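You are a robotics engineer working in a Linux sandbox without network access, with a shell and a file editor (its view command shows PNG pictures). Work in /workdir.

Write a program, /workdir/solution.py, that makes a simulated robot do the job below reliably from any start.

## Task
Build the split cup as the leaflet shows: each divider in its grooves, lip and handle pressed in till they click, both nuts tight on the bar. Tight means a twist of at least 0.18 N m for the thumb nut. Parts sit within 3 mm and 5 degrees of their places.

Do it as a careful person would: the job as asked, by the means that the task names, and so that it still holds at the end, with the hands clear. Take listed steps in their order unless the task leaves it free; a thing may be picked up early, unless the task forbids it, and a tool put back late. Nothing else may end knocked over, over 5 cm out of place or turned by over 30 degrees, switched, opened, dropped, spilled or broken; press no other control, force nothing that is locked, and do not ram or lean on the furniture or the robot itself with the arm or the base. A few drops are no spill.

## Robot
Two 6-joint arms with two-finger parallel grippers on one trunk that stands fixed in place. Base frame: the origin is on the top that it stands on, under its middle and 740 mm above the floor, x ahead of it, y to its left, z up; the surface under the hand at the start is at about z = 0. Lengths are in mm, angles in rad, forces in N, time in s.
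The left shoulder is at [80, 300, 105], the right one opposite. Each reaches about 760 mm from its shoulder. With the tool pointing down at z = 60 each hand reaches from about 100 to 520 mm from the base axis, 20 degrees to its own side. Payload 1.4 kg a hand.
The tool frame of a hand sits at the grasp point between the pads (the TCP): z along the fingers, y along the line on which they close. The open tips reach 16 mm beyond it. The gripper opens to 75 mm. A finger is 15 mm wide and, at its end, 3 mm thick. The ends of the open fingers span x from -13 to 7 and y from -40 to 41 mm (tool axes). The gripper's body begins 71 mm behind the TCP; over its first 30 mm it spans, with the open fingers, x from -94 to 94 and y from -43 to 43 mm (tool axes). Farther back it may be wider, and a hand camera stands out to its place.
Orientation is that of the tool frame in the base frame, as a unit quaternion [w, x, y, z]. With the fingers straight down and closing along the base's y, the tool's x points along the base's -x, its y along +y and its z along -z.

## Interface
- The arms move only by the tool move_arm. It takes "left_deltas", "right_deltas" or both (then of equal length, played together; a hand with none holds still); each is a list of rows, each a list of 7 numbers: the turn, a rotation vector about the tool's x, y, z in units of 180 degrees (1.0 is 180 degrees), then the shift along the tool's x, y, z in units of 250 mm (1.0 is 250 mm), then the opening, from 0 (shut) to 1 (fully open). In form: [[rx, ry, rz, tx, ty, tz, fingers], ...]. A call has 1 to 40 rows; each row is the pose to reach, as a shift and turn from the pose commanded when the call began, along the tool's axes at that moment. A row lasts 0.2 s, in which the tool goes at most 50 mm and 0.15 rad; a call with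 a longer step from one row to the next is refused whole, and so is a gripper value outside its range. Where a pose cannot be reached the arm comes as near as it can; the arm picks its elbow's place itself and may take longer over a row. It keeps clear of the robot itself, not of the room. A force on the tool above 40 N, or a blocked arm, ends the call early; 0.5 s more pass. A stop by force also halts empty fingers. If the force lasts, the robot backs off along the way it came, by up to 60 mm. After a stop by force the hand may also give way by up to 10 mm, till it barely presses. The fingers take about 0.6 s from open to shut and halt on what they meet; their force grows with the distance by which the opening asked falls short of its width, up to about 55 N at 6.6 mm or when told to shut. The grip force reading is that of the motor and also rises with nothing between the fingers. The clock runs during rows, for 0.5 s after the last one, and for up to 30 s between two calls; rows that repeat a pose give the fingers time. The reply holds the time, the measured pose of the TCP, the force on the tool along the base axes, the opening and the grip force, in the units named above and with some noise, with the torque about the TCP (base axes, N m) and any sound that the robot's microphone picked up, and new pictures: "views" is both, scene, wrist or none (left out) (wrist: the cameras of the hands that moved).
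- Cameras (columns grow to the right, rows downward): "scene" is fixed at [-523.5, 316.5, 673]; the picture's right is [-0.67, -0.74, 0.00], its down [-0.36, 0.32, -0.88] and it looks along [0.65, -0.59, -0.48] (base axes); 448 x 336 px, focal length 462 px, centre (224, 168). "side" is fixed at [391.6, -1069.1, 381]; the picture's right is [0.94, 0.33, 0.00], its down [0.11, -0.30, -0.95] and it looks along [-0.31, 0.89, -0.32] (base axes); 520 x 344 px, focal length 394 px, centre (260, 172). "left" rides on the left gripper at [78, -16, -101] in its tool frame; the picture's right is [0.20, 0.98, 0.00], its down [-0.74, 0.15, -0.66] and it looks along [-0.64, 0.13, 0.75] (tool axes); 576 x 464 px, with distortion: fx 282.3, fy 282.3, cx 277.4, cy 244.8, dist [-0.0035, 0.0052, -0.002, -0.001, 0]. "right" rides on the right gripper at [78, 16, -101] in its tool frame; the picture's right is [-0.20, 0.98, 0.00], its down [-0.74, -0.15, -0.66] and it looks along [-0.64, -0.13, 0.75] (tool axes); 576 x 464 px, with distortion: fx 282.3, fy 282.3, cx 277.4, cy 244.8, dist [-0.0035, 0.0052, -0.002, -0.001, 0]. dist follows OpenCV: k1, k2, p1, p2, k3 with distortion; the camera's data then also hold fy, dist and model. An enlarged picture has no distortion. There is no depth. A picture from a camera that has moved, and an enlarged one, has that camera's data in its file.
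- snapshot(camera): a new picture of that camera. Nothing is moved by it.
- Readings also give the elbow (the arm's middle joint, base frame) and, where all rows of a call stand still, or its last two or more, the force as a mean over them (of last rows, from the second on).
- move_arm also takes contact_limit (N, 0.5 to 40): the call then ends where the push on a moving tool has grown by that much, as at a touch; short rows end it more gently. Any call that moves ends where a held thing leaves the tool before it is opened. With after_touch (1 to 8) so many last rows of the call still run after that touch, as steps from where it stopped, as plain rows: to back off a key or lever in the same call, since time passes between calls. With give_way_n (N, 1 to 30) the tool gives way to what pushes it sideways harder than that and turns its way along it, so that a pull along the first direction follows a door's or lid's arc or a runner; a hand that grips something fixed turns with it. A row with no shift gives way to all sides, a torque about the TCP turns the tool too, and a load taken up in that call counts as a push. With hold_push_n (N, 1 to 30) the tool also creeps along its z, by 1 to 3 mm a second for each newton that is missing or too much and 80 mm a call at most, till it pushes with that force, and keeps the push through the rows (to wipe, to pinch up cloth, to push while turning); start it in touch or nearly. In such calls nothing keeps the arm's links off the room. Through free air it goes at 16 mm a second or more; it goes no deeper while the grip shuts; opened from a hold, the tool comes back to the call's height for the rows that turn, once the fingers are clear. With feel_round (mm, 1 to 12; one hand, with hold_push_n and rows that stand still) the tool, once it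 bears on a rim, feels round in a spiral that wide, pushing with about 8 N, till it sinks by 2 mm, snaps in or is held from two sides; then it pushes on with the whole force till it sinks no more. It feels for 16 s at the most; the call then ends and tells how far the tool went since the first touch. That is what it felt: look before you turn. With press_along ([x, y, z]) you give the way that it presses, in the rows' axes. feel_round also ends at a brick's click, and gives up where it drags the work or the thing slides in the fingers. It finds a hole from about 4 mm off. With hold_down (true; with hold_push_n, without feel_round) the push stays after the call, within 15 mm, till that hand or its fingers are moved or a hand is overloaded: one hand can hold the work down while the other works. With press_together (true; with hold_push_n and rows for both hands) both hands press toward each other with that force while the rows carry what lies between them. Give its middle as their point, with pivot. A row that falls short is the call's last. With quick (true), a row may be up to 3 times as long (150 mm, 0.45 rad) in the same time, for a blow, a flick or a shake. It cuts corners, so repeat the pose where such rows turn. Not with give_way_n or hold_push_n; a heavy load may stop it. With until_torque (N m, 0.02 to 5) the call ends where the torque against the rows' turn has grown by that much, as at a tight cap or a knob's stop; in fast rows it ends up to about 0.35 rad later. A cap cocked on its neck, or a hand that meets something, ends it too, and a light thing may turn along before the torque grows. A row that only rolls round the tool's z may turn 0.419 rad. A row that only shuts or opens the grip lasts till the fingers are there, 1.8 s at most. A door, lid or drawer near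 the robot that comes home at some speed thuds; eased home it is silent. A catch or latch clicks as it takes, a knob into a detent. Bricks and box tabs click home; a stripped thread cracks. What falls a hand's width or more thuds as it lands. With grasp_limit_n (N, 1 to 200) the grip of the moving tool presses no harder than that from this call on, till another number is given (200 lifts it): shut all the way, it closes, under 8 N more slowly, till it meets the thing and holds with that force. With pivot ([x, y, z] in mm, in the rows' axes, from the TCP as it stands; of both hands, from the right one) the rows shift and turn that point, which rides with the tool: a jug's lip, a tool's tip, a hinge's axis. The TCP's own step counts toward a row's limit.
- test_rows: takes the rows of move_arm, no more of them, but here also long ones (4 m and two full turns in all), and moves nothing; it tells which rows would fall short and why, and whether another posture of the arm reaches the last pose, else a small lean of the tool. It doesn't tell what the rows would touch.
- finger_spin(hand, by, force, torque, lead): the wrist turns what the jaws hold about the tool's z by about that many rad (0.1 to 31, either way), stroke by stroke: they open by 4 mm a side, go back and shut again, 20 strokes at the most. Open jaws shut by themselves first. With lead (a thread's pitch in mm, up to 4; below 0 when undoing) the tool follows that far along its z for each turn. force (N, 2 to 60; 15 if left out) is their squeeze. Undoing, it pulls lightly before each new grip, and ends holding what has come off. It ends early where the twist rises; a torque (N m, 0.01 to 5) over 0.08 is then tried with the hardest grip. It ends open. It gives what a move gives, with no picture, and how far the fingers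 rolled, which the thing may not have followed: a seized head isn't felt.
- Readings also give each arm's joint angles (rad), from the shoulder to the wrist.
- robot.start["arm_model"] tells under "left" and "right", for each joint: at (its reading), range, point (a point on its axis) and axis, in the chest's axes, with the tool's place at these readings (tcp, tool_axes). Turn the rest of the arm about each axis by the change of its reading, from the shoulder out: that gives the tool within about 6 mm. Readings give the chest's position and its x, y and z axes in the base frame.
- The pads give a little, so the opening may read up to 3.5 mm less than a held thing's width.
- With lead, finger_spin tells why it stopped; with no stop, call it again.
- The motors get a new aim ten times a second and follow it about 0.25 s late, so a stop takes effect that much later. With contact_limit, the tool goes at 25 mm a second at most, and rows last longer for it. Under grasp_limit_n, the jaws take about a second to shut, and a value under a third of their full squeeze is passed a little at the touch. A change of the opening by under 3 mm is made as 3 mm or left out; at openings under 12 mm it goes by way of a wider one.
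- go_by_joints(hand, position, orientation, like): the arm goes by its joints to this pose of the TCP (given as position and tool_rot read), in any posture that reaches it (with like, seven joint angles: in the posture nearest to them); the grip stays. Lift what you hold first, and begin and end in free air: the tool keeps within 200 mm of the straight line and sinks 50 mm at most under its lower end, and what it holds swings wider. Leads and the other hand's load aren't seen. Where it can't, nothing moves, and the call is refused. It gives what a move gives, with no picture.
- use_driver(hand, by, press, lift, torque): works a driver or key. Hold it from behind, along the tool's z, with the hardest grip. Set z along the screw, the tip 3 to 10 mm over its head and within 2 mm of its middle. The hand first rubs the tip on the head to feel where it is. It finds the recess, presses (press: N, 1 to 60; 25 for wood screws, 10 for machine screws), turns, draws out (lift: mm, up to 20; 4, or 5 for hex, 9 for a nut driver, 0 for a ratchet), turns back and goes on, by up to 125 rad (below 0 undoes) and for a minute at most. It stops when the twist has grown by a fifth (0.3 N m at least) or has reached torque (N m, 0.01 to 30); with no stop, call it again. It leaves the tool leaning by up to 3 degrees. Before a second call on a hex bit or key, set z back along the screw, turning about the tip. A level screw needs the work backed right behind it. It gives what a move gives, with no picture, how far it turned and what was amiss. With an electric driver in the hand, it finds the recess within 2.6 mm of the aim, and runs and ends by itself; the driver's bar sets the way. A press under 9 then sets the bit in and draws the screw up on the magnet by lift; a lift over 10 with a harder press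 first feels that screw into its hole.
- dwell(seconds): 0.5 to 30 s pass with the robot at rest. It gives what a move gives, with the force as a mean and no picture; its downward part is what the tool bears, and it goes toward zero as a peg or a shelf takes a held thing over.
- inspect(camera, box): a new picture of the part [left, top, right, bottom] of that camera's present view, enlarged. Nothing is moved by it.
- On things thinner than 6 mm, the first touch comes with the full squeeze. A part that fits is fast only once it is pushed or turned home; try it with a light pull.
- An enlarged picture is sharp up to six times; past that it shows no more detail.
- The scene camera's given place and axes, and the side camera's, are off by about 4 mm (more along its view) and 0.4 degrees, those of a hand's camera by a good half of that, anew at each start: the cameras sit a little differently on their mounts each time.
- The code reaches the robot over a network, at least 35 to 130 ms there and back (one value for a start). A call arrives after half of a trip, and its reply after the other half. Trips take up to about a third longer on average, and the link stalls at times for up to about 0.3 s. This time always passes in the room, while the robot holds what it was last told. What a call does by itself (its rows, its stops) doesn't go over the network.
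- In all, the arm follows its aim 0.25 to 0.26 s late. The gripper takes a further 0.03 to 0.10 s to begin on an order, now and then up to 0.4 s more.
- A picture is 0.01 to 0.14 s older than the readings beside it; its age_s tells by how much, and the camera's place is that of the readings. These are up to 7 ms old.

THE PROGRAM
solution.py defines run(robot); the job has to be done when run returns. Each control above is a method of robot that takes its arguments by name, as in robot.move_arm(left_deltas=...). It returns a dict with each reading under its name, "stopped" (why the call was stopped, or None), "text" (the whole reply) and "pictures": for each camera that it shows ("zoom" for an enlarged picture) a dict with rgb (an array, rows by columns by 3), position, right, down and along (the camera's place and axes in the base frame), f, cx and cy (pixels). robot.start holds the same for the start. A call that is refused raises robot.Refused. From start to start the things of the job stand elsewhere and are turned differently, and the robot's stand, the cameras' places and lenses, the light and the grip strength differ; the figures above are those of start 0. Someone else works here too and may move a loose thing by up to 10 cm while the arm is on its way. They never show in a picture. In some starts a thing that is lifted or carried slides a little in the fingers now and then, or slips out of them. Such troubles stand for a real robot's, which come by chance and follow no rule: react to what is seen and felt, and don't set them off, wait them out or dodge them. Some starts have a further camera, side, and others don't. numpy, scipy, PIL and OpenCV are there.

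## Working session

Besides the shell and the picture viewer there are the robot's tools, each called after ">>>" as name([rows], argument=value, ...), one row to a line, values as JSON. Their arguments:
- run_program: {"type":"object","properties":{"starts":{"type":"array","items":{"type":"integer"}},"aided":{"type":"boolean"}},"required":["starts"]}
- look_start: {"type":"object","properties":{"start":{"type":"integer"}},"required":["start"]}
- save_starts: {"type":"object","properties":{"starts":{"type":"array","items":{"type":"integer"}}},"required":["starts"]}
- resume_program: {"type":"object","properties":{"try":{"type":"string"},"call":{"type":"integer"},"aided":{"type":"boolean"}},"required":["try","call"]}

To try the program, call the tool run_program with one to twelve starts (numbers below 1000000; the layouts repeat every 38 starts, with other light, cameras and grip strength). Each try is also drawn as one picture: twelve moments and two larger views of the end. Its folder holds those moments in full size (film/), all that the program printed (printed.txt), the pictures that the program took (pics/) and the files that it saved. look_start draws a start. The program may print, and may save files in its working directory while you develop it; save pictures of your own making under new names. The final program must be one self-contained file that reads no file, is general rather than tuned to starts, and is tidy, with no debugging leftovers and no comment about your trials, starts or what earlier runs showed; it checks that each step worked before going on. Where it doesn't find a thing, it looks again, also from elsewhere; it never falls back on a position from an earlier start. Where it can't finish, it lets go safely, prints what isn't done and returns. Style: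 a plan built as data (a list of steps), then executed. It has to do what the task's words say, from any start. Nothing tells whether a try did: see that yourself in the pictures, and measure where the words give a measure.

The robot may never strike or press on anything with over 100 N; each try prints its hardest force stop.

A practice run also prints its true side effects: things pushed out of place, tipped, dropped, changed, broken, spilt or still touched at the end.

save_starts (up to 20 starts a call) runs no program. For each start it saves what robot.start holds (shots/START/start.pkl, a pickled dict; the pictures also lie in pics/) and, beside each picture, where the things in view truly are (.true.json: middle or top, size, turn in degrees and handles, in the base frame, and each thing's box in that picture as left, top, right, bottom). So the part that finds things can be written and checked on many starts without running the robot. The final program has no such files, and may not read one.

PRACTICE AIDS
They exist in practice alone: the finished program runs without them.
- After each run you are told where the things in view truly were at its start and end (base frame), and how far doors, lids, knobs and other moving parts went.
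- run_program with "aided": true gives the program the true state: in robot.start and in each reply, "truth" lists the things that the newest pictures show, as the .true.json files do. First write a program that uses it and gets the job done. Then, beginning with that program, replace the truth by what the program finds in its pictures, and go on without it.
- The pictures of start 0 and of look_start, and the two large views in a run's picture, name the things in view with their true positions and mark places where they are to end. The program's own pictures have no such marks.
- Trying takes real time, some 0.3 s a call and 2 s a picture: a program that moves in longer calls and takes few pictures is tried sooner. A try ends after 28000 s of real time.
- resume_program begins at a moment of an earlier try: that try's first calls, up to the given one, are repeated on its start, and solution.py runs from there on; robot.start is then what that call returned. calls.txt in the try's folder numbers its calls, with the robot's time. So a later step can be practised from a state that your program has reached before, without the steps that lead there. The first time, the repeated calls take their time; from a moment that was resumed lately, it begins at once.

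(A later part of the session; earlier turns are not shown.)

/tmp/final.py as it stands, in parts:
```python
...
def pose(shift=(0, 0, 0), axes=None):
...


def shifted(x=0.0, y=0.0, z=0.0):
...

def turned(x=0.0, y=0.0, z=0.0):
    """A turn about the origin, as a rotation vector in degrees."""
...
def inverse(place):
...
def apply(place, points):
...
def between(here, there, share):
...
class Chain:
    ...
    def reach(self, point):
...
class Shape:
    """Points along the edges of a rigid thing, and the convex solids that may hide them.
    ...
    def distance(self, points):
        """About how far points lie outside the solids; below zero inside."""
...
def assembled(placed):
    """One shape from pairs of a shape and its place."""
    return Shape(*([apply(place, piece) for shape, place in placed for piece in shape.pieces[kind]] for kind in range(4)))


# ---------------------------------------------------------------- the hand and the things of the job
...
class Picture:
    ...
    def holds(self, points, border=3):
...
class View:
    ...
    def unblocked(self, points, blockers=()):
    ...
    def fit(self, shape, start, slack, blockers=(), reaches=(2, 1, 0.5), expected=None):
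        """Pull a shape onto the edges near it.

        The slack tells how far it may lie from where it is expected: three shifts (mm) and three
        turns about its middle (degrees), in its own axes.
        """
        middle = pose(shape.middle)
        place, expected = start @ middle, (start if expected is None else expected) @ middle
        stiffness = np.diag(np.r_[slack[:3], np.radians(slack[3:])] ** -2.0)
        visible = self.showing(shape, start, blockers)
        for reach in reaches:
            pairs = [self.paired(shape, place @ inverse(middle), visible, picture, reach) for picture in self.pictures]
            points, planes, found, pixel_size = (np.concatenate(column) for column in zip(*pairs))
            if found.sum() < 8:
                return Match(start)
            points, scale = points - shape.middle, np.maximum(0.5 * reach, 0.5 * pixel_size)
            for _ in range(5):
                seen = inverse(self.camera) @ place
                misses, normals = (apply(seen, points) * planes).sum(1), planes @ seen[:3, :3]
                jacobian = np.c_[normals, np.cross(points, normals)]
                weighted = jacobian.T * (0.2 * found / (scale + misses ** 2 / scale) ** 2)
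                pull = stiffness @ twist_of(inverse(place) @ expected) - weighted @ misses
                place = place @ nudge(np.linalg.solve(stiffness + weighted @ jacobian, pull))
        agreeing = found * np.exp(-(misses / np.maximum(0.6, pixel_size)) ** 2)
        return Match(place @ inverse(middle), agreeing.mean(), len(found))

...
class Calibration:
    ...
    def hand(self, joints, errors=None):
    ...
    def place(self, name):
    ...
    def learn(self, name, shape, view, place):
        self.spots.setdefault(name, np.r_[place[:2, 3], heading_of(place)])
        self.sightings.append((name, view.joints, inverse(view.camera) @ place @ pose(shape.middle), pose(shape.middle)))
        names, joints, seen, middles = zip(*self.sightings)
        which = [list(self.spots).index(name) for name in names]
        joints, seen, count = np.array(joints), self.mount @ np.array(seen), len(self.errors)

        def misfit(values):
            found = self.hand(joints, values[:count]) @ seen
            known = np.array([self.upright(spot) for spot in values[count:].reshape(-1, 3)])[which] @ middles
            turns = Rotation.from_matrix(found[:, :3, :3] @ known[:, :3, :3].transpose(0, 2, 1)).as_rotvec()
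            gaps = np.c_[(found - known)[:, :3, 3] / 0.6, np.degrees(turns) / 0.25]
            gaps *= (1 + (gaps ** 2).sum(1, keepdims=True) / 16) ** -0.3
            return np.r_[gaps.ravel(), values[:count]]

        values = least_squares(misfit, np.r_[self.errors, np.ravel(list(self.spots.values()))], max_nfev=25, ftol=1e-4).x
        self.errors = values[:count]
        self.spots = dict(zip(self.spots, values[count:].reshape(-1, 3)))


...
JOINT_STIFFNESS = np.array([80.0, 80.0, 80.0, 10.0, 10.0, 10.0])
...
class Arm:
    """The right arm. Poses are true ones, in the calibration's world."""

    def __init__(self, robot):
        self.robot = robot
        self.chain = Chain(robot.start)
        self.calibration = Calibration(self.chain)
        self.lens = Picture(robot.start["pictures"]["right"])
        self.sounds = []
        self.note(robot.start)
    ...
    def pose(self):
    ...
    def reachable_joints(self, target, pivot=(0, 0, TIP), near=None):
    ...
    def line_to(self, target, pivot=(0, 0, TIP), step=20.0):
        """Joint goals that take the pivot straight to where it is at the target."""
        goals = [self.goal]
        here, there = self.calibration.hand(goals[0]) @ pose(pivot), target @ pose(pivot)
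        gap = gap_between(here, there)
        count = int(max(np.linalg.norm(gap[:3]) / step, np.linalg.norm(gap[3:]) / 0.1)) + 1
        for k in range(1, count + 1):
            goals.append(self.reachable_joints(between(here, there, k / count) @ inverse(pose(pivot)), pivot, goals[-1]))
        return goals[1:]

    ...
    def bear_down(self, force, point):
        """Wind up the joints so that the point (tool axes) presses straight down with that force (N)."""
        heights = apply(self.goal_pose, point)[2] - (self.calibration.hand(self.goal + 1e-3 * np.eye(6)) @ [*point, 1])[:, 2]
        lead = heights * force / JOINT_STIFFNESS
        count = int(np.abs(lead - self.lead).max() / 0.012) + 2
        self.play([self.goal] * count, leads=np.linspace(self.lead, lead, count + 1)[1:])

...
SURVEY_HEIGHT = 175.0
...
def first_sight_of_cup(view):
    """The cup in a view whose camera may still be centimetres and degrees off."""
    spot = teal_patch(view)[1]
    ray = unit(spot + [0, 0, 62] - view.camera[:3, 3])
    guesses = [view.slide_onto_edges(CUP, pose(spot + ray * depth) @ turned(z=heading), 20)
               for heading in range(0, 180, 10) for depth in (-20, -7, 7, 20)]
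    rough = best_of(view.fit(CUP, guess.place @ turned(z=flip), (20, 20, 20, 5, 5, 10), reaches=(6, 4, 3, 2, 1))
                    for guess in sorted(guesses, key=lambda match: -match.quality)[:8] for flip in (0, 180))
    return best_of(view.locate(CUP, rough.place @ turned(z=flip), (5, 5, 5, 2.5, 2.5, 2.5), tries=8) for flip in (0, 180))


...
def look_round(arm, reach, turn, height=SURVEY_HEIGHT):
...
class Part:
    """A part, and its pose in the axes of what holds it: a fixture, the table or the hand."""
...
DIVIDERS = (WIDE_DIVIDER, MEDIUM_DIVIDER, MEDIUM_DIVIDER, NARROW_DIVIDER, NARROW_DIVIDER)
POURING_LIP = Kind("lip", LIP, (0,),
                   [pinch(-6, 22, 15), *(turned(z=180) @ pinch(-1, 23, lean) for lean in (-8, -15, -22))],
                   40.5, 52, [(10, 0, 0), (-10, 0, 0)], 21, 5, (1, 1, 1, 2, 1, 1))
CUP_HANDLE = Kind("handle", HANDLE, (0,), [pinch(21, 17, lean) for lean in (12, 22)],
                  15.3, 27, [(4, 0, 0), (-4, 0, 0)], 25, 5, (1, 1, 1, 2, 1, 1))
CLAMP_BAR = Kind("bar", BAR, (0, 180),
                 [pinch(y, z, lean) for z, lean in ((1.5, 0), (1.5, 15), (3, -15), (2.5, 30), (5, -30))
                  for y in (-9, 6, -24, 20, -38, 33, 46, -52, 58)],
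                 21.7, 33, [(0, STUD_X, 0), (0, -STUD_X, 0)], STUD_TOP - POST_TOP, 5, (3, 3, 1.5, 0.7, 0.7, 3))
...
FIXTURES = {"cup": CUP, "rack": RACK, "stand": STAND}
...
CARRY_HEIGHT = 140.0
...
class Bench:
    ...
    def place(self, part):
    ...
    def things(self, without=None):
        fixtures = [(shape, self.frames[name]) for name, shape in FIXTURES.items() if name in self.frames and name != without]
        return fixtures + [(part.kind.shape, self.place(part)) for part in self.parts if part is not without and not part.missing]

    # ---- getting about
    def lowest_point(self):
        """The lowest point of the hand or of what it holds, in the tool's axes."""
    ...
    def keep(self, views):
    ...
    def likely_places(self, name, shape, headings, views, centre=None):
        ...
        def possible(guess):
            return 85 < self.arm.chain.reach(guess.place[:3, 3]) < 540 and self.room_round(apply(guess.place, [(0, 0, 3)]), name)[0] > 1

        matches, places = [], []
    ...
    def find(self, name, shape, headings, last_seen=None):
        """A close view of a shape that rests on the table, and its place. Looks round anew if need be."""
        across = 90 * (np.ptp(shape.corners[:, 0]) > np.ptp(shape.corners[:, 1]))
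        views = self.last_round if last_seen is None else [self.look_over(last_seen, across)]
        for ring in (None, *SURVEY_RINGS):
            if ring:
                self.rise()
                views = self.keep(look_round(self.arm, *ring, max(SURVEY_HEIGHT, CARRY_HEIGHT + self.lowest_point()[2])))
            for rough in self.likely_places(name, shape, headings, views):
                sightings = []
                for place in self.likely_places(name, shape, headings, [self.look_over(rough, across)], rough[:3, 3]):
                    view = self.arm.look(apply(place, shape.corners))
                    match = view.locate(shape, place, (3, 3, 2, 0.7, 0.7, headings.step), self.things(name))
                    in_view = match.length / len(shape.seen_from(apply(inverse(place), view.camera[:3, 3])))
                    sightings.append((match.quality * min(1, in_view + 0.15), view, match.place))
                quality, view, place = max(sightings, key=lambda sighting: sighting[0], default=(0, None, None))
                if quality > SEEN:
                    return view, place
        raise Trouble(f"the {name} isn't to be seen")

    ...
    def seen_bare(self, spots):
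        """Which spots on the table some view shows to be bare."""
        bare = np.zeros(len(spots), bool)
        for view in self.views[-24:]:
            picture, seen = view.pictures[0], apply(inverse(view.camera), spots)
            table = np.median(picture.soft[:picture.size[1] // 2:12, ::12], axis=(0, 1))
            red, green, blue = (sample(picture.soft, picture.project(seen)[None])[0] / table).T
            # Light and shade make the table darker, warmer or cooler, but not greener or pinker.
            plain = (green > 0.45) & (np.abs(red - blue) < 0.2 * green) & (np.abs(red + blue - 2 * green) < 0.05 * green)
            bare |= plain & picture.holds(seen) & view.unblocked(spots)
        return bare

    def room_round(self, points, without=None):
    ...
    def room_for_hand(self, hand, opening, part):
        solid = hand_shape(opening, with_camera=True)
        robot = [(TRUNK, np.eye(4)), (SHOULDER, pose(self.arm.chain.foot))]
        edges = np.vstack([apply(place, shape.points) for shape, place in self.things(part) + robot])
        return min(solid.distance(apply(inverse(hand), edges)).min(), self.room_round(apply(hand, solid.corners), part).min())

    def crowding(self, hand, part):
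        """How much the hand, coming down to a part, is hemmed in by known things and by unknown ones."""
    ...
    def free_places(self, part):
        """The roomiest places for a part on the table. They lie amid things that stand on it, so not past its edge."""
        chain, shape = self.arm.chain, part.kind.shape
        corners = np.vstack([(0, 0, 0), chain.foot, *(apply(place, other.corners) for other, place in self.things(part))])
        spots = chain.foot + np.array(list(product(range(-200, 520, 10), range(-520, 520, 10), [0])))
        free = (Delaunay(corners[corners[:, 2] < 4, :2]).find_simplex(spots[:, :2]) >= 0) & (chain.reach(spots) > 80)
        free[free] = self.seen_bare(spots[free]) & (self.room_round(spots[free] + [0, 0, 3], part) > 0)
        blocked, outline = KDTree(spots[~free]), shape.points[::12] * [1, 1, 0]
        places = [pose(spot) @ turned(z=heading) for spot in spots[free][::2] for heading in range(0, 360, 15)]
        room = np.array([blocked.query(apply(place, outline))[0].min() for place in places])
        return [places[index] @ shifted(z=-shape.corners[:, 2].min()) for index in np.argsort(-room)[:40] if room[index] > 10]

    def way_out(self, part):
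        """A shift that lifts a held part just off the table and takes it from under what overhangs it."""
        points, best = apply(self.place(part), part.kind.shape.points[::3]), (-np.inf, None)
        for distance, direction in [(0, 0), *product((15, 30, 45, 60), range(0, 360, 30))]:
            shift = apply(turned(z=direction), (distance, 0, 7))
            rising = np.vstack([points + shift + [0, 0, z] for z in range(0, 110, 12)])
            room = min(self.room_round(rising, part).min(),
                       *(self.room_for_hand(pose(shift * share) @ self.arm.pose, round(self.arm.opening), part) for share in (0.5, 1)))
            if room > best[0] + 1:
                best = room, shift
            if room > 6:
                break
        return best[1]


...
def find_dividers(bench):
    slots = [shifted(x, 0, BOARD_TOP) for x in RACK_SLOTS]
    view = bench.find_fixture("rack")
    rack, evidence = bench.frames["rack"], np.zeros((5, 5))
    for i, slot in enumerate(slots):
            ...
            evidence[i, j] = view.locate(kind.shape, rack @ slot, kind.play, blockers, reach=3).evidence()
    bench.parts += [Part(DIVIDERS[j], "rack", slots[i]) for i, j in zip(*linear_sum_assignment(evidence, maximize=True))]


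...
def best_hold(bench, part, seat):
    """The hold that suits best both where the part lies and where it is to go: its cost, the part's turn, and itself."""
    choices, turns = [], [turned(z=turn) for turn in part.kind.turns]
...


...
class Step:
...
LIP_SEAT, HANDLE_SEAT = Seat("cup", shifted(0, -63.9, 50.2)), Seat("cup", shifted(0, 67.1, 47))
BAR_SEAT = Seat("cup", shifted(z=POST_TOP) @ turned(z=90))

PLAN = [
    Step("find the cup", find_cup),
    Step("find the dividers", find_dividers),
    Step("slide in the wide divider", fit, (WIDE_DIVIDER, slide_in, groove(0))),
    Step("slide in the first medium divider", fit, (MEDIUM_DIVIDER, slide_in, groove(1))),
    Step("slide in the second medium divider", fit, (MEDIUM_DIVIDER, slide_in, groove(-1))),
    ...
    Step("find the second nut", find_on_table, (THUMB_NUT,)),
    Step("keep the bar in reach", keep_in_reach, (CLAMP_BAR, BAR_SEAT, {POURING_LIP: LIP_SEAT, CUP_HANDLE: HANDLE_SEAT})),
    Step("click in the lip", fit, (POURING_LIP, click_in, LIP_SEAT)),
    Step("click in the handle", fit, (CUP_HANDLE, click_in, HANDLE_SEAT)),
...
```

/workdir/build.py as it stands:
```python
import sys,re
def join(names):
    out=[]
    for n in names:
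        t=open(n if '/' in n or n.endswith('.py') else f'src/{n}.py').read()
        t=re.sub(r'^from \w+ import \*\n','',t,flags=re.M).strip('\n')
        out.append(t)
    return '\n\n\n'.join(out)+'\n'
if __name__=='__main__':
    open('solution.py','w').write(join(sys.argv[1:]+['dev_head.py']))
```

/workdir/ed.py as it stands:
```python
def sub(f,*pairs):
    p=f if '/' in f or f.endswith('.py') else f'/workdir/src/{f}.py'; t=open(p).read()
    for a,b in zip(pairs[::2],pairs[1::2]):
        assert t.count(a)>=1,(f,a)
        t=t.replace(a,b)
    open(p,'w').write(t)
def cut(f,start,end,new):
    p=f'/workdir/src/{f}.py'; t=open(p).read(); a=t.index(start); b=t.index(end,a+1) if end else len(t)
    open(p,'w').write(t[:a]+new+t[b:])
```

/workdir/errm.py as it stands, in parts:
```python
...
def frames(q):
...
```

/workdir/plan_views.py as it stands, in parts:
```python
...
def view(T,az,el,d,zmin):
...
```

```bash
cd /workdir && python - <<'E'
from ed import *
sub('arm','''            goals.append(self.reachable_joints(between(here, there, k / count) @ inverse(pose(pivot)), pivot, goals[-1]))
''','''            place = between(here, there, k / count) @ inverse(pose(pivot))
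            goals.append(self.reachable_joints(place, pivot, goals[-1]))
''','''        heights = apply(self.goal_pose, point)[2] - (self.calibration.hand(self.goal + 1e-3 * np.eye(6)) @ [*point, 1])[:, 2]
        lead = heights * force / JOINT_STIFFNESS
''','''        nudged = self.calibration.hand(self.goal + 1e-3 * np.eye(6)) @ [*point, 1]
        levers = apply(self.goal_pose, point)[2] - nudged[:, 2]
        lead = levers * force / JOINT_STIFFNESS
''')
sub('bench','''        fixtures = [(shape, self.frames[name]) for name, shape in FIXTURES.items() if name in self.frames and name != without]
        return fixtures + [(part.kind.shape, self.place(part)) for part in self.parts if part is not without and not part.missing]
''','''        names = [name for name in FIXTURES if name in self.frames and name != without]
        parts = [part for part in self.parts if part is not without and not part.missing]
        return [*((FIXTURES[name], self.frames[name]) for name in names),
                *((part.kind.shape, self.place(part)) for part in parts)]
''','''            return 85 < self.arm.chain.reach(guess.place[:3, 3]) < 540 and self.room_round(apply(guess.place, [(0, 0, 3)]), name)[0] > 1
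''','''            spot = apply(guess.place, [(0, 0, 3)])
            return 85 < self.arm.chain.reach(spot)[0] < 540 and self.room_round(spot, name)[0] > 1
''','''                views = self.keep(look_round(self.arm, *ring, max(SURVEY_HEIGHT, CARRY_HEIGHT + self.lowest_point()[2])))
''','''                height = max(SURVEY_HEIGHT, CARRY_HEIGHT + self.lowest_point()[2])
                views = self.keep(look_round(self.arm, *ring, height))
''','''            plain = (green > 0.45) & (np.abs(red - blue) < 0.2 * green) & (np.abs(red + blue - 2 * green) < 0.05 * green)
            bare |= plain & picture.holds(seen) & view.unblocked(spots)
''','''            plain = (np.abs(red - blue) < 0.2 * green) & (np.abs(red + blue - 2 * green) < 0.05 * green)
            bare |= plain & (green > 0.45) & picture.holds(seen) & view.unblocked(spots)
''','''        return min(solid.distance(apply(inverse(hand), edges)).min(), self.room_round(apply(hand, solid.corners), part).min())
''','''        return min(solid.distance(apply(inverse(hand), edges)).min(),
                   self.room_round(apply(hand, solid.corners), part).min())
''','''        corners = np.vstack([(0, 0, 0), chain.foot, *(apply(place, other.corners) for other, place in self.things(part))])
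''','''        corners = np.vstack([(0, 0, 0), chain.foot,
                             *(apply(place, other.corners) for other, place in self.things(part))])
''','''        return [places[index] @ shifted(z=-shape.corners[:, 2].min()) for index in np.argsort(-room)[:40] if room[index] > 10]
''','''        standing = shifted(z=-shape.corners[:, 2].min())
        return [places[index] @ standing for index in np.argsort(-room)[:40] if room[index] > 10]
''','''            room = min(self.room_round(rising, part).min(),
                       *(self.room_for_hand(pose(shift * share) @ self.arm.pose, round(self.arm.opening), part) for share in (0.5, 1)))
''','''            hands = [pose(shift * share) @ self.arm.pose for share in (0.5, 1)]
            room = min(self.room_round(rising, part).min(),
                       *(self.room_for_hand(hand, round(self.arm.opening), part) for hand in hands))
''')
sub('calibration','''        self.sightings.append((name, view.joints, inverse(view.camera) @ place @ pose(shape.middle), pose(shape.middle)))
''','''        middle = pose(shape.middle)
        self.sightings.append((name, view.joints, inverse(view.camera) @ place @ middle, middle))
''','''        values = least_squares(misfit, np.r_[self.errors, np.ravel(list(self.spots.values()))], max_nfev=25, ftol=1e-4).x
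''','''        guess = np.r_[self.errors, np.ravel(list(self.spots.values()))]
        values = least_squares(misfit, guess, max_nfev=25, ftol=1e-4).x
''')
sub('job','''    bench.parts += [Part(DIVIDERS[j], "rack", slots[i]) for i, j in zip(*linear_sum_assignment(evidence, maximize=True))]
''','''    pairs = zip(*linear_sum_assignment(evidence, maximize=True))
    bench.parts += [Part(DIVIDERS[j], "rack", slots[i]) for i, j in pairs]
''','"""The hold that suits best both where the part lies and where it is to go: its cost, the part\'s turn, and itself."""','"""The hold that suits best where the part lies and where it is to go, as its cost, the part\'s turn and itself."""')
sub('plan','''    Step("keep the bar in reach", keep_in_reach, (CLAMP_BAR, BAR_SEAT, {POURING_LIP: LIP_SEAT, CUP_HANDLE: HANDLE_SEAT})),
''','''    Step("keep the bar in reach", keep_in_reach, (CLAMP_BAR, BAR_SEAT, OVERHANGING)),
''','''@ turned(z=90))

PLAN''','''@ turned(z=90))
OVERHANGING = {POURING_LIP: LIP_SEAT, CUP_HANDLE: HANDLE_SEAT}

PLAN''')
sub('shapes','''    return Shape(*([apply(place, piece) for shape, place in placed for piece in shape.pieces[kind]] for kind in range(4)))
''','''    return Shape(*([apply(place, piece) for shape, place in placed for piece in shape.pieces[kind]]
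                   for kind in range(4)))
''')
sub('survey','''(5, 5, 5, 2.5, 2.5, 2.5), tries=8) for flip in (0, 180))''','''(5, 5, 5, 2.5, 2.5, 2.5), tries=8)
                   for flip in (0, 180))''')
E
python final.py && python -c "import solution" && sed -n 1,25p solution.py && grep -n "#" solution.py | grep -v -- "-----" | cut -c1-170
```

```text
never read: [('run', 1806), ('__init__', 110), ('_', 1686)]
twice: [] lines 1813 long []
"""Builds the split cup: five dividers, the lip, the handle, the bar and two thumb nuts.

The right arm does all of it, by the camera on its hand. Things are found by fitting models of their
edges to its pictures, and the same sightings teach how the hand truly lies against its readings.
PLAN, near the end, lists the steps. Each one checks its own result, and is tried again if that fails.
"""
from copy import copy
from dataclasses import dataclass, replace
from functools import lru_cache
from itertools import islice, product

import cv2
import numpy as np
from scipy.optimize import least_squares, linear_sum_assignment
from scipy.spatial import ConvexHull, Delaunay, KDTree
from scipy.spatial.transform import Rotation


# ---------------------------------------------------------------- poses (4 x 4, mm)

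def turn_matrix(vector):
    return cv2.Rodrigues(np.asarray(vector, float))[0]


def turn_vector(matrix):
625:            # An edge counts for less amid many others.
658:    # Joint offsets, sag per N m, shift and tilt of the arm's foot, shift and tilt of the hand.
893:SURVEY_RINGS = ((205, 0), (170, 90), (320, 0))  # reach, and the camera's heading off the arm's own
984:    turns: tuple       # turns about its z (degrees) that leave it looking the same
985:    holds: list        # poses in which the hand may take it
986:    width: float       # of what lies between the fingers
987:    opening: float     # of the fingers while they come and go
988:    feet: list         # points that go in first
989:    travel: float      # from the first touch down to its seat
990:    entry: float       # how far past the first touch it is sure to be started
991:    play: tuple        # how far it may lie from where it is thought to rest (mm, degrees)
1011:    source: Seat = None         # where it was taken from
1012:    gripped: np.ndarray = None  # its pose in the hand when it was taken, or last slid
1013:    failed_holds: tuple = ()    # poses in which the hand didn't get hold of it
1014:    started_in: str = None      # the fixture that it reaches into, while the hand holds it
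1015:    stuck: bool = False         # it was let go on its way in, and may have sunk since
1016:    missing: bool = False       # it has left the place where it was last seen
1053:SEEN = 0.6                      # share of a thing's edges that must show
1054:CRAMPED, NO_ROOM = 18.0, 100.0  # costs of a hold
1099:    # ---- getting about
1121:    # ---- looking
1138:        if part.holder == "table" and kind is CLAMP_BAR:  # Pushed along its length, it looks much the same.
1234:    # ---- room for the hand
1243:            # Light and shade make the table darker, warmer or cooler, but not greener or pinker.
1444:    # The pads centre the part between them and square it up.
1630:STROKE = 210.0       # degrees
1634:LIGHT_SQUEEZE = 3.0  # mm short of the nut's width: the fingers slip before the thread can suffer
1635:# Twists as read from the wrist's wind-up (N m); up to 0.15 of that may be friction.
```

>>> run_program(starts=[393,394,395,396,397,398,399,400,401,402,403,404])

```text
start 393: the program ran to its end; ended at 1444 s after 1104 calls; force stops 0; side effects: none; picture: runs/034_start393/film.png
truly, at the start (base frame, mm): narrow divider middle [254.0, -425.0, 47.0], turned -90.0 degrees; medium divider middle [374.0, -425.0, 47.0], turned -90.0 degrees; wide divider middle [336.0, -425.0, 47.0], turned -90.0 degrees; medium divider middle [216.0, -425.0, 47.0], turned -90.0 degrees; narrow divider middle [294.0, -425.0, 47.0], turned -90.0 degrees; clamp bar middle [207.0, -66.0, 6.0], turned -75.0 degrees; thumb nut middle [159.0, -463.0, 8.0], turned -103.0 degrees; thumb nut middle [317.0, -557.0, 8.0], turned -103.0 degrees; cup handle middle [231.0, 50.0, 42.0], turned -90.0 degrees; pouring lip middle [301.0, 48.0, 39.0], turned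 -90.0 degrees; scraper middle [278.0, -630.0, 61.0], turned -89.0 degrees; beaker middle [253.0, -730.0, 45.0], turned -90.0 degrees; scraper middle [338.0, -630.0, 61.0], turned -90.0 degrees; paddle middle [363.0, -730.0, 83.0], turned -90.0 degrees; mixer stand middle [278.0, -910.0, 77.0], turned -90.0 degrees; spout middle [78.0, 450.0, 26.0], turned -90.0 degrees
truly, at the end (base frame, mm): narrow divider middle [332.0, -201.0, 51.0], turned 90.0 degrees; medium divider middle [275.0, -200.0, 51.0], turned 90.0 degrees; wide divider middle [294.0, -199.0, 51.0], turned 90.0 degrees; medium divider middle [313.0, -200.0, 51.0], turned 90.0 degrees; narrow divider middle [256.0, -199.0, 51.0], turned 90.0 degrees; clamp bar middle [294.0, -200.0, 99.0], turned -91.0 degrees; thumb nut middle [363.0, -200.0, 112.0], turned 63.0 degrees; thumb nut middle [225.0, -199.0, 112.0], turned 15.0 degrees; cup handle middle [295.0, -110.0, 55.0], turned -91.0 degrees; pouring lip middle [294.0, -274.0, 71.0], turned -90.0 degrees; scraper middle [278.0, -630.0, 61.0], turned -91.0 degrees; scraper middle [338.0, -630.0, 61.0], turned -90.0 degrees; beaker middle [253.0, -730.0, 45.0], turned -90.0 degrees; split cup middle [294.0, -196.0, 59.0], turned -90.0 degrees; paddle middle [363.0, -730.0, 83.0], turned -90.0 degrees; spout middle [78.0, 450.0, 26.0], turned -90.0 degrees
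Trying to screw the second nut tight: the fingers don't get round the nut.
Trying to screw the second nut tight: the hand met something on its way down.
The split cup is built.

start 394: the program ran to its end; ended at 1505 s after 1178 calls; force stops 0; side effects: none; picture: runs/034_start394/film.png
truly, at the start (base frame, mm): narrow divider middle [254.0, -425.0, 47.0], turned -90.0 degrees; medium divider middle [374.0, -425.0, 47.0], turned -90.0 degrees; wide divider middle [336.0, -425.0, 47.0], turned -90.0 degrees; medium divider middle [216.0, -425.0, 47.0], turned -90.0 degrees; narrow divider middle [294.0, -425.0, 47.0], turned -90.0 degrees; clamp bar middle [260.0, -61.0, 6.0], turned -80.0 degrees; thumb nut middle [171.0, -558.0, 8.0], turned -108.0 degrees; thumb nut middle [243.0, -510.0, 8.0], turned -81.0 degrees; cup handle middle [231.0, 50.0, 42.0], turned -90.0 degrees; pouring lip middle [301.0, 48.0, 39.0], turned -90.0 degrees; scraper middle [278.0, -630.0, 61.0], turned -90.0 degrees; scraper middle [338.0, -630.0, 61.0], turned -90.0 degrees; beaker middle [253.0, -730.0, 45.0], turned -90.0 degrees; paddle middle [363.0, -730.0, 83.0], turned -90.0 degrees; flat stick middle [235.0, 505.0, 109.0], turned 180.0 degrees; drip glass middle [218.0, 505.0, 50.0], turned -90.0 degrees
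truly, at the end (base frame, mm): narrow divider middle [333.0, -200.0, 51.0], turned 90.0 degrees; medium divider middle [276.0, -199.0, 51.0], turned 90.0 degrees; wide divider middle [295.0, -200.0, 51.0], turned 90.0 degrees; medium divider middle [313.0, -200.0, 51.0], turned 90.0 degrees; narrow divider middle [256.0, -199.0, 51.0], turned 90.0 degrees; clamp bar middle [294.0, -200.0, 99.0], turned -91.0 degrees; thumb nut middle [225.0, -200.0, 112.0], turned 105.0 degrees; thumb nut middle [363.0, -200.0, 112.0], turned 2.0 degrees; cup handle middle [295.0, -111.0, 55.0], turned -90.0 degrees; pouring lip middle [294.0, -274.0, 71.0], turned -90.0 degrees; scraper middle [338.0, -630.0, 61.0], turned -90.0 degrees; flat stick middle [235.0, 505.0, 109.0], turned 180.0 degrees; drip glass middle [218.0, 505.0, 50.0], turned -90.0 degrees; beaker middle [253.0, -730.0, 45.0], turned -90.0 degrees; spout cap middle [153.0, 435.0, 11.0], turned -90.0 degrees; paddle middle [363.0, -730.0, 83.0], turned -90.0 degrees
Trying to screw the first nut tight: the nut isn't where it was.
Trying to screw the second nut tight: the nut isn't where it was.
The split cup is built.

start 395: the program ran to its end; ended at 1440 s after 1123 calls; force stops 0; side effects: none; picture: runs/034_start395/film.png
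truly, at the start (base frame, mm): narrow divider middle [254.0, -425.0, 47.0], turned -90.0 degrees; medium divider middle [374.0, -425.0, 47.0], turned -90.0 degrees; wide divider middle [336.0, -425.0, 47.0], turned -90.0 degrees; medium divider middle [216.0, -425.0, 47.0], turned -90.0 degrees; narrow divider middle [294.0, -425.0, 47.0], turned -90.0 degrees; clamp bar middle [278.0, -76.0, 6.0], turned -101.0 degrees; thumb nut middle [88.0, -492.0, 8.0], turned -71.0 degrees; thumb nut middle [207.0, -549.0, 8.0], turned -86.0 degrees; cup handle middle [231.0, 50.0, 42.0], turned -90.0 degrees; pouring lip middle [301.0, 48.0, 39.0], turned -90.0 degrees; scraper middle [278.0, -630.0, 61.0], turned -90.0 degrees; scraper middle [338.0, -630.0, 61.0], turned -90.0 degrees; beaker middle [253.0, -730.0, 45.0], turned -90.0 degrees; flat stick middle [235.0, 505.0, 109.0], turned 180.0 degrees; drip glass middle [218.0, 505.0, 50.0], turned -90.0 degrees; paddle middle [363.0, -730.0, 83.0], turned -90.0 degrees
truly, at the end (base frame, mm): narrow divider middle [333.0, -200.0, 51.0], turned 90.0 degrees; medium divider middle [276.0, -200.0, 51.0], turned 90.0 degrees; wide divider middle [295.0, -200.0, 51.0], turned 90.0 degrees; medium divider middle [313.0, -200.0, 51.0], turned 90.0 degrees; narrow divider middle [257.0, -200.0, 51.0], turned 90.0 degrees; clamp bar middle [294.0, -199.0, 99.0], turned -91.0 degrees; thumb nut middle [225.0, -199.0, 112.0], turned 135.0 degrees; thumb nut middle [363.0, -200.0, 112.0], turned 123.0 degrees; cup handle middle [295.0, -110.0, 55.0], turned -90.0 degrees; pouring lip middle [294.0, -274.0, 71.0], turned -90.0 degrees; scraper middle [278.0, -630.0, 61.0], turned -90.0 degrees; flat stick middle [235.0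, 505.0, 109.0], turned 180.0 degrees; scraper middle [338.0, -630.0, 61.0], turned -90.0 degrees; drip glass middle [218.0, 505.0, 50.0], turned -90.0 degrees; spout cap middle [153.0, 435.0, 11.0], turned -90.0 degrees; beaker middle [253.0, -730.0, 45.0], turned -90.0 degrees
The split cup is built.

start 396: the program ran to its end; ended at 846 s after 646 calls; force stops 0; side effects: none; picture: runs/034_start396/film.png
truly, at the start (base frame, mm): narrow divider middle [254.0, -425.0, 47.0], turned -90.0 degrees; medium divider middle [374.0, -425.0, 47.0], turned -90.0 degrees; wide divider middle [336.0, -425.0, 47.0], turned -90.0 degrees; medium divider middle [216.0, -425.0, 47.0], turned -90.0 degrees; narrow divider middle [294.0, -425.0, 47.0], turned -90.0 degrees; clamp bar middle [276.0, -67.0, 6.0], turned -107.0 degrees; thumb nut middle [121.0, -519.0, 8.0], turned -110.0 degrees; thumb nut middle [173.0, -519.0, 8.0], turned -81.0 degrees; cup handle middle [231.0, 50.0, 42.0], turned -90.0 degrees; pouring lip middle [301.0, 48.0, 39.0], turned -90.0 degrees; scraper middle [282.0, -630.0, 61.0], turned -90.0 degrees; beaker middle [253.0, -730.0, 45.0], turned -90.0 degrees; scraper middle [338.0, -630.0, 61.0], turned -90.0 degrees; paddle middle [363.0, -730.0, 83.0], turned -90.0 degrees; flat stick middle [235.0, 505.0, 109.0], turned 180.0 degrees; drip glass middle [218.0, 505.0, 50.0], turned -90.0 degrees
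truly, at the end (base frame, mm): narrow divider middle [334.0, -200.0, 51.0], turned 90.0 degrees; medium divider middle [276.0, -201.0, 51.0], turned 90.0 degrees; wide divider middle [296.0, -201.0, 51.0], turned 90.0 degrees; medium divider middle [315.0, -200.0, 51.0], turned 90.0 degrees; narrow divider middle [258.0, -201.0, 51.0], turned 90.0 degrees; clamp bar middle [289.0, -206.0, 98.0], turned -150.0 degrees; thumb nut middle [121.0, -519.0, 8.0], turned -110.0 degrees; thumb nut middle [173.0, -519.0, 8.0], turned -81.0 degrees; cup handle middle [295.0, -111.0, 55.0], turned -90.0 degrees; pouring lip middle [296.0, -274.0, 71.0], turned -90.0 degrees; scraper middle [282.0, -630.0, 61.0], turned -90.0 degrees; scraper middle [338.0, -630.0, 61.0], turned -90.0 degrees; flat stick middle [235.0, 505.0, 109.0], turned 180.0 degrees; drip glass middle [218.0, 505.0, 50.0], turned -90.0 degrees; spout cap middle [153.0, 435.0, 11.0], turned -90.0 degrees; beaker middle [253.0, -730.0, 45.0], turned -90.0 degrees
Trying to lay the bar over the studs: the hand met something on its way down.
Trying to lay the bar over the studs: the hand met something on its way down.
Trying to lay the bar over the studs: the hand met something on its way down.
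Trying to lay the bar over the studs: the hand met something on its way down.
Trying to lay the bar over the studs: the hand met something on its way down.
Trying to lay the bar over the studs: the hand met something on its way down.
Trying to put back what is in hand: the hand met something on its way down.
Trying to put back what is in hand: the hand met something on its way down.
Trying to put back what is in hand: the hand met something on its way down.
Trying to put back what is in hand: the hand met something on its way down.
Trying to put back what is in hand: the hand met something on its way down.
Trying to put back what is in hand: the hand met something on its way down.
Trying to empty the hand: the hand met something on its way down.
Trying to empty the hand: the hand met something on its way down.
Trying to empty the hand: the hand met something on its way down.
Trying to empty the hand: the hand met something on its way down.
Trying to empty the hand: the hand met something on its way down.
Trying to empty the hand: the hand met something on its way down.
Trying to take the hand clear: stopped in row 26 (right hand): the held thing left the tool; the commanded pose is now the measured one.
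Not done: lay the bar over the studs; screw the first nut tight; screw the second nut tight.

start 397: the program ran to its end; ended at 1415 s after 1127 calls; force stops 0; side effects: none; picture: runs/034_start397/film.png
truly, at the start (base frame, mm): narrow divider middle [254.0, -425.0, 47.0], turned -90.0 degrees; medium divider middle [374.0, -425.0, 47.0], turned -90.0 degrees; wide divider middle [336.0, -425.0, 47.0], turned -90.0 degrees; medium divider middle [216.0, -425.0, 47.0], turned -90.0 degrees; narrow divider middle [294.0, -425.0, 47.0], turned -90.0 degrees; clamp bar middle [250.0, -41.0, 6.0], turned -105.0 degrees; thumb nut middle [104.0, -500.0, 8.0], turned -111.0 degrees; thumb nut middle [194.0, -528.0, 8.0], turned -74.0 degrees; cup handle middle [231.0, 50.0, 42.0], turned -90.0 degrees; pouring lip middle [301.0, 48.0, 39.0], turned -90.0 degrees; scraper middle [278.0, -630.0, 61.0], turned -90.0 degrees; beaker middle [253.0, -730.0, 45.0], turned -90.0 degrees; scraper middle [338.0, -630.0, 61.0], turned -90.0 degrees; paddle middle [363.0, -730.0, 83.0], turned -90.0 degrees; flat stick middle [235.0, 505.0, 109.0], turned 180.0 degrees; drip glass middle [218.0, 505.0, 50.0], turned -90.0 degrees
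truly, at the end (base frame, mm): narrow divider middle [334.0, -200.0, 51.0], turned 90.0 degrees; medium divider middle [277.0, -200.0, 51.0], turned 90.0 degrees; wide divider middle [296.0, -200.0, 51.0], turned 90.0 degrees; medium divider middle [315.0, -200.0, 51.0], turned 90.0 degrees; narrow divider middle [258.0, -199.0, 51.0], turned 90.0 degrees; clamp bar middle [296.0, -199.0, 99.0], turned 90.0 degrees; thumb nut middle [227.0, -200.0, 112.0], turned 75.0 degrees; thumb nut middle [365.0, -201.0, 112.0], turned 95.0 degrees; cup handle middle [296.0, -111.0, 55.0], turned -90.0 degrees; pouring lip middle [295.0, -274.0, 71.0], turned -90.0 degrees; scraper middle [278.0, -630.0, 61.0], turned -90.0 degrees; flat stick middle [235.0, 505.0, 109.0], turned 180.0 degrees; scraper middle [338.0, -630.0, 61.0], turned -90.0 degrees; drip glass middle [218.0, 505.0, 50.0], turned -90.0 degrees; beaker middle [253.0, -730.0, 45.0], turned -90.0 degrees; paddle middle [363.0, -730.0, 83.0], turned -90.0 degrees
The split cup is built.

start 398: the program ran to its end; ended at 1265 s after 973 calls; force stops 0; side effects: none; picture: runs/034_start398/film.png
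truly, at the start (base frame, mm): narrow divider middle [254.0, -425.0, 47.0], turned -90.0 degrees; medium divider middle [374.0, -425.0, 47.0], turned -90.0 degrees; wide divider middle [336.0, -425.0, 47.0], turned -90.0 degrees; medium divider middle [216.0, -425.0, 47.0], turned -90.0 degrees; narrow divider middle [294.0, -425.0, 47.0], turned -90.0 degrees; clamp bar middle [182.0, -46.0, 6.0], turned -116.0 degrees; thumb nut middle [159.0, -470.0, 8.0], turned -116.0 degrees; thumb nut middle [164.0, -527.0, 8.0], turned -100.0 degrees; cup handle middle [231.0, 50.0, 42.0], turned -90.0 degrees; pouring lip middle [301.0, 48.0, 39.0], turned -90.0 degrees; scraper middle [278.0, -630.0, 61.0], turned -90.0 degrees; scraper middle [338.0, -630.0, 61.0], turned -90.0 degrees; beaker middle [253.0, -730.0, 45.0], turned -90.0 degrees; flat stick middle [235.0, 505.0, 109.0], turned 180.0 degrees; paddle middle [363.0, -730.0, 83.0], turned -90.0 degrees; drip glass middle [218.0, 505.0, 50.0], turned -90.0 degrees
truly, at the end (base frame, mm): narrow divider middle [333.0, -200.0, 51.0], turned 89.0 degrees; medium divider middle [275.0, -200.0, 51.0], turned 90.0 degrees; wide divider middle [294.0, -200.0, 51.0], turned 90.0 degrees; medium divider middle [314.0, -200.0, 51.0], turned 90.0 degrees; narrow divider middle [256.0, -199.0, 51.0], turned 90.0 degrees; clamp bar middle [294.0, -199.0, 99.0], turned -90.0 degrees; thumb nut middle [363.0, -201.0, 112.0], turned -54.0 degrees; thumb nut middle [225.0, -199.0, 112.0], turned 72.0 degrees; cup handle middle [295.0, -111.0, 55.0], turned -91.0 degrees; pouring lip middle [294.0, -274.0, 71.0], turned -90.0 degrees; scraper middle [278.0, -630.0, 61.0], turned -90.0 degrees; flat stick middle [235.0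, 505.0, 109.0], turned 180.0 degrees; drip glass middle [218.0, 505.0, 50.0], turned -90.0 degrees; scraper middle [338.0, -630.0, 61.0], turned -90.0 degrees; spout cap middle [153.0, 435.0, 11.0], turned -90.0 degrees; beaker middle [253.0, -730.0, 45.0], turned -90.0 degrees
The split cup is built.

start 399: the program ran to its end; ended at 1354 s after 1088 calls; force stops 0; side effects: none; picture: runs/034_start399/film.png
truly, at the start (base frame, mm): narrow divider middle [254.0, -425.0, 47.0], turned -90.0 degrees; medium divider middle [374.0, -425.0, 47.0], turned -90.0 degrees; wide divider middle [336.0, -425.0, 47.0], turned -90.0 degrees; medium divider middle [216.0, -425.0, 47.0], turned -90.0 degrees; narrow divider middle [294.0, -425.0, 47.0], turned -90.0 degrees; clamp bar middle [199.0, -33.0, 6.0], turned -96.0 degrees; thumb nut middle [347.0, -555.0, 8.0], turned -97.0 degrees; thumb nut middle [158.0, -451.0, 8.0], turned -114.0 degrees; cup handle middle [231.0, 50.0, 42.0], turned -90.0 degrees; pouring lip middle [301.0, 48.0, 39.0], turned -90.0 degrees; scraper middle [278.0, -630.0, 61.0], turned -90.0 degrees; scraper middle [338.0, -630.0, 61.0], turned -90.0 degrees; beaker middle [253.0, -730.0, 45.0], turned -90.0 degrees; flat stick middle [235.0, 505.0, 109.0], turned 180.0 degrees; drip glass middle [218.0, 505.0, 50.0], turned -90.0 degrees; paddle middle [363.0, -730.0, 83.0], turned -90.0 degrees
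truly, at the end (base frame, mm): narrow divider middle [333.0, -200.0, 51.0], turned 90.0 degrees; medium divider middle [276.0, -200.0, 51.0], turned 90.0 degrees; wide divider middle [295.0, -199.0, 51.0], turned 90.0 degrees; medium divider middle [314.0, -200.0, 51.0], turned 90.0 degrees; narrow divider middle [256.0, -199.0, 51.0], turned 90.0 degrees; clamp bar middle [294.0, -199.0, 99.0], turned -90.0 degrees; thumb nut middle [225.0, -199.0, 112.0], turned 42.0 degrees; thumb nut middle [363.0, -200.0, 112.0], turned 62.0 degrees; cup handle middle [295.0, -110.0, 55.0], turned -90.0 degrees; pouring lip middle [294.0, -274.0, 71.0], turned -90.0 degrees; scraper middle [278.0, -630.0, 61.0], turned -90.0 degrees; flat stick middle [235.0, 505.0, 109.0], turned 180.0 degrees; scraper middle [338.0, -630.0, 61.0], turned -90.0 degrees; drip glass middle [218.0, 505.0, 50.0], turned -90.0 degrees; beaker middle [253.0, -730.0, 45.0], turned -90.0 degrees; split cup middle [294.0, -196.0, 59.0], turned -90.0 degrees
The split cup is built.

start 400: the program ran to its end; ended at 1340 s after 1015 calls; force stops 0; side effects: none; picture: runs/034_start400/film.png
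truly, at the start (base frame, mm): narrow divider middle [254.0, -425.0, 47.0], turned -90.0 degrees; medium divider middle [374.0, -425.0, 47.0], turned -90.0 degrees; wide divider middle [336.0, -425.0, 47.0], turned -90.0 degrees; medium divider middle [216.0, -425.0, 47.0], turned -90.0 degrees; narrow divider middle [294.0, -425.0, 47.0], turned -90.0 degrees; clamp bar middle [319.0, -76.0, 6.0], turned -104.0 degrees; thumb nut middle [181.0, -529.0, 8.0], turned -124.0 degrees; thumb nut middle [175.0, -470.0, 8.0], turned -62.0 degrees; cup handle middle [231.0, 50.0, 42.0], turned -90.0 degrees; pouring lip middle [301.0, 48.0, 39.0], turned -90.0 degrees; scraper middle [282.0, -630.0, 61.0], turned -90.0 degrees; scraper middle [338.0, -630.0, 61.0], turned -90.0 degrees; beaker middle [253.0, -730.0, 45.0], turned -90.0 degrees; paddle middle [363.0, -730.0, 83.0], turned -90.0 degrees; flat stick middle [235.0, 505.0, 109.0], turned 180.0 degrees; drip glass middle [218.0, 505.0, 50.0], turned -90.0 degrees
truly, at the end (base frame, mm): narrow divider middle [332.0, -202.0, 51.0], turned 89.0 degrees; medium divider middle [275.0, -201.0, 51.0], turned 90.0 degrees; wide divider middle [295.0, -201.0, 51.0], turned 90.0 degrees; medium divider middle [314.0, -201.0, 51.0], turned 90.0 degrees; narrow divider middle [257.0, -200.0, 51.0], turned 90.0 degrees; clamp bar middle [294.0, -200.0, 99.0], turned -91.0 degrees; thumb nut middle [363.0, -201.0, 112.0], turned 65.0 degrees; thumb nut middle [225.0, -200.0, 112.0], turned -163.0 degrees; cup handle middle [295.0, -111.0, 55.0], turned -90.0 degrees; pouring lip middle [294.0, -274.0, 71.0], turned -90.0 degrees; scraper middle [282.0, -630.0, 61.0], turned -90.0 degrees; scraper middle [338.0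, -630.0, 61.0], turned -90.0 degrees; flat stick middle [235.0, 505.0, 109.0], turned 180.0 degrees; drip glass middle [218.0, 505.0, 50.0], turned -90.0 degrees; beaker middle [253.0, -730.0, 45.0], turned -90.0 degrees; spout cap middle [153.0, 435.0, 11.0], turned -90.0 degrees
The split cup is built.

start 401: the program ran to its end; ended at 1407 s after 1106 calls; force stops 0; side effects: none; picture: runs/034_start401/film.png
truly, at the start (base frame, mm): narrow divider middle [409.0, -404.0, 47.0], turned -45.0 degrees; medium divider middle [494.0, -319.0, 47.0], turned -45.0 degrees; wide divider middle [467.0, -346.0, 47.0], turned -45.0 degrees; medium divider middle [383.0, -431.0, 47.0], turned -45.0 degrees; narrow divider middle [438.0, -375.0, 47.0], turned -45.0 degrees; clamp bar middle [156.0, -161.0, 6.0], turned -36.0 degrees; thumb nut middle [319.0, -506.0, 8.0], turned -12.0 degrees; thumb nut middle [492.0, -509.0, 8.0], turned -8.0 degrees; cup handle middle [58.0, -84.0, 42.0], turned -45.0 degrees; pouring lip middle [108.0, -36.0, 39.0], turned -45.0 degrees; leaflet middle [409.0, 1.0, 133.0], turned -30.0 degrees; split cup middle [277.0, -213.0, 59.0], turned -45.0 degrees; scraper middle [571.0, -532.0, 61.0], turned -45.0 degrees
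truly, at the end (base frame, mm): narrow divider middle [306.0, -190.0, 51.0], turned -45.0 degrees; medium divider middle [266.0, -230.0, 51.0], turned -45.0 degrees; wide divider middle [279.0, -217.0, 51.0], turned -45.0 degrees; medium divider middle [292.0, -203.0, 51.0], turned -45.0 degrees; narrow divider middle [251.0, -242.0, 51.0], turned -45.0 degrees; clamp bar middle [280.0, -216.0, 99.0], turned -45.0 degrees; thumb nut middle [328.0, -168.0, 112.0], turned 131.0 degrees; thumb nut middle [230.0, -264.0, 112.0], turned -154.0 degrees; cup handle middle [216.0, -152.0, 55.0], turned -45.0 degrees; pouring lip middle [331.0, -269.0, 71.0], turned -46.0 degrees; leaflet middle [409.0, 1.0, 133.0], turned -30.0 degrees; split cup middle [276.0, -213.0, 59.0], turned -45.0 degrees
The split cup is built.

start 402: the program ran to its end; ended at 1369 s after 1082 calls; force stops 0; side effects: none; picture: runs/034_start402/film.png
truly, at the start (base frame, mm): narrow divider middle [254.0, -425.0, 47.0], turned -90.0 degrees; medium divider middle [374.0, -425.0, 47.0], turned -90.0 degrees; wide divider middle [336.0, -425.0, 47.0], turned -90.0 degrees; medium divider middle [216.0, -425.0, 47.0], turned -90.0 degrees; narrow divider middle [294.0, -425.0, 47.0], turned -90.0 degrees; clamp bar middle [268.0, -78.0, 6.0], turned -84.0 degrees; thumb nut middle [163.0, -519.0, 8.0], turned -108.0 degrees; thumb nut middle [283.0, -541.0, 8.0], turned -59.0 degrees; cup handle middle [231.0, 50.0, 42.0], turned -90.0 degrees; pouring lip middle [301.0, 48.0, 39.0], turned -90.0 degrees; scraper middle [278.0, -630.0, 61.0], turned -90.0 degrees; scraper middle [338.0, -630.0, 61.0], turned -90.0 degrees; beaker middle [253.0, -730.0, 45.0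], turned -90.0 degrees; flat stick middle [235.0, 505.0, 109.0], turned 180.0 degrees; drip glass middle [218.0, 505.0, 50.0], turned -90.0 degrees; paddle middle [363.0, -730.0, 83.0], turned -90.0 degrees
truly, at the end (base frame, mm): narrow divider middle [333.0, -200.0, 51.0], turned 90.0 degrees; medium divider middle [276.0, -200.0, 51.0], turned 90.0 degrees; wide divider middle [295.0, -201.0, 51.0], turned 90.0 degrees; medium divider middle [313.0, -200.0, 51.0], turned 90.0 degrees; narrow divider middle [257.0, -200.0, 51.0], turned 90.0 degrees; clamp bar middle [295.0, -199.0, 99.0], turned -91.0 degrees; thumb nut middle [364.0, -201.0, 112.0], turned 95.0 degrees; thumb nut middle [226.0, -200.0, 112.0], turned 70.0 degrees; cup handle middle [295.0, -111.0, 55.0], turned -90.0 degrees; pouring lip middle [294.0, -274.0, 71.0], turned -91.0 degrees; scraper middle [278.0, -630.0, 61.0], turned -90.0 degrees; flat stick middle [235.0, 505.0, 109.0], turned 180.0 degrees; scraper middle [338.0, -630.0, 61.0], turned -90.0 degrees; drip glass middle [218.0, 505.0, 50.0], turned -90.0 degrees; beaker middle [253.0, -730.0, 45.0], turned -90.0 degrees; split cup middle [295.0, -196.0, 59.0], turned -90.0 degrees
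Trying to screw the first nut tight: the nut isn't where it was.
The split cup is built.

start 403: the program ran to its end; ended at 1372 s after 1084 calls; force stops 0; side effects: none; picture: runs/034_start403/film.png
truly, at the start (base frame, mm): narrow divider middle [254.0, -425.0, 47.0], turned -90.0 degrees; medium divider middle [374.0, -425.0, 47.0], turned -90.0 degrees; wide divider middle [336.0, -425.0, 47.0], turned -90.0 degrees; medium divider middle [216.0, -425.0, 47.0], turned -90.0 degrees; narrow divider middle [294.0, -425.0, 47.0], turned -90.0 degrees; clamp bar middle [257.0, -45.0, 6.0], turned -83.0 degrees; thumb nut middle [115.0, -504.0, 8.0], turned -128.0 degrees; thumb nut middle [389.0, -520.0, 8.0], turned -84.0 degrees; cup handle middle [231.0, 50.0, 42.0], turned -90.0 degrees; pouring lip middle [301.0, 48.0, 39.0], turned -90.0 degrees; scraper middle [278.0, -630.0, 61.0], turned -90.0 degrees; beaker middle [253.0, -730.0, 45.0], turned -90.0 degrees; scraper middle [338.0, -630.0, 61.0], turned -90.0 degrees; paddle middle [363.0, -730.0, 83.0], turned -90.0 degrees; flat stick middle [235.0, 505.0, 109.0], turned 180.0 degrees; drip glass middle [218.0, 505.0, 50.0], turned -90.0 degrees
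truly, at the end (base frame, mm): narrow divider middle [256.0, -201.0, 51.0], turned 90.0 degrees; medium divider middle [313.0, -201.0, 51.0], turned 90.0 degrees; wide divider middle [294.0, -201.0, 51.0], turned 90.0 degrees; medium divider middle [276.0, -200.0, 51.0], turned 90.0 degrees; narrow divider middle [332.0, -201.0, 51.0], turned 90.0 degrees; clamp bar middle [295.0, -199.0, 99.0], turned -90.0 degrees; thumb nut middle [364.0, -200.0, 112.0], turned 64.0 degrees; thumb nut middle [226.0, -200.0, 112.0], turned 72.0 degrees; cup handle middle [295.0, -110.0, 55.0], turned -90.0 degrees; pouring lip middle [294.0, -274.0, 71.0], turned -90.0 degrees; scraper middle [278.0, -630.0, 61.0], turned -90.0 degrees; flat stick middle [235.0, 505.0, 109.0], turned 180.0 degrees; scraper middle [338.0, -630.0, 61.0], turned -90.0 degrees; drip glass middle [218.0, 505.0, 50.0], turned -90.0 degrees; beaker middle [253.0, -730.0, 45.0], turned -90.0 degrees; spout cap middle [153.0, 435.0, 11.0], turned -90.0 degrees
The split cup is built.

start 404: the program ran to its end; ended at 1399 s after 1060 calls; force stops 0; side effects: none; picture: runs/034_start404/film.png
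truly, at the start (base frame, mm): narrow divider middle [254.0, -425.0, 47.0], turned -90.0 degrees; medium divider middle [374.0, -425.0, 47.0], turned -90.0 degrees; wide divider middle [336.0, -425.0, 47.0], turned -90.0 degrees; medium divider middle [216.0, -425.0, 47.0], turned -90.0 degrees; narrow divider middle [294.0, -425.0, 47.0], turned -90.0 degrees; clamp bar middle [304.0, -70.0, 6.0], turned -76.0 degrees; thumb nut middle [338.0, -523.0, 8.0], turned -106.0 degrees; thumb nut middle [154.0, -539.0, 8.0], turned -52.0 degrees; cup handle middle [231.0, 50.0, 42.0], turned -90.0 degrees; pouring lip middle [301.0, 48.0, 39.0], turned -90.0 degrees; scraper middle [282.0, -630.0, 61.0], turned -90.0 degrees; beaker middle [253.0, -730.0, 45.0], turned -90.0 degrees; scraper middle [338.0, -630.0, 61.0], turned -90.0 degrees; paddle middle [363.0, -730.0, 83.0], turned -90.0 degrees; mixer stand middle [278.0, -910.0, 77.0], turned -90.0 degrees; spout middle [78.0, 450.0, 26.0], turned -90.0 degrees
truly, at the end (base frame, mm): narrow divider middle [333.0, -199.0, 51.0], turned 90.0 degrees; medium divider middle [275.0, -200.0, 51.0], turned 90.0 degrees; wide divider middle [295.0, -200.0, 51.0], turned 90.0 degrees; medium divider middle [314.0, -200.0, 51.0], turned 90.0 degrees; narrow divider middle [257.0, -199.0, 51.0], turned 90.0 degrees; clamp bar middle [295.0, -199.0, 99.0], turned -90.0 degrees; thumb nut middle [225.0, -199.0, 112.0], turned 42.0 degrees; thumb nut middle [363.0, -200.0, 112.0], turned 123.0 degrees; cup handle middle [295.0, -110.0, 55.0], turned -90.0 degrees; pouring lip middle [294.0, -274.0, 71.0], turned -90.0 degrees; scraper middle [282.0, -630.0, 61.0], turned -90.0 degrees; scraper middle [338.0, -630.0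, 61.0], turned -90.0 degrees; beaker middle [253.0, -730.0, 45.0], turned -90.0 degrees; paddle middle [363.0, -730.0, 83.0], turned -90.0 degrees; split cup middle [294.0, -196.0, 59.0], turned -90.0 degrees; spout middle [78.0, 450.0, 26.0], turned -90.0 degrees
The split cup is built.
```

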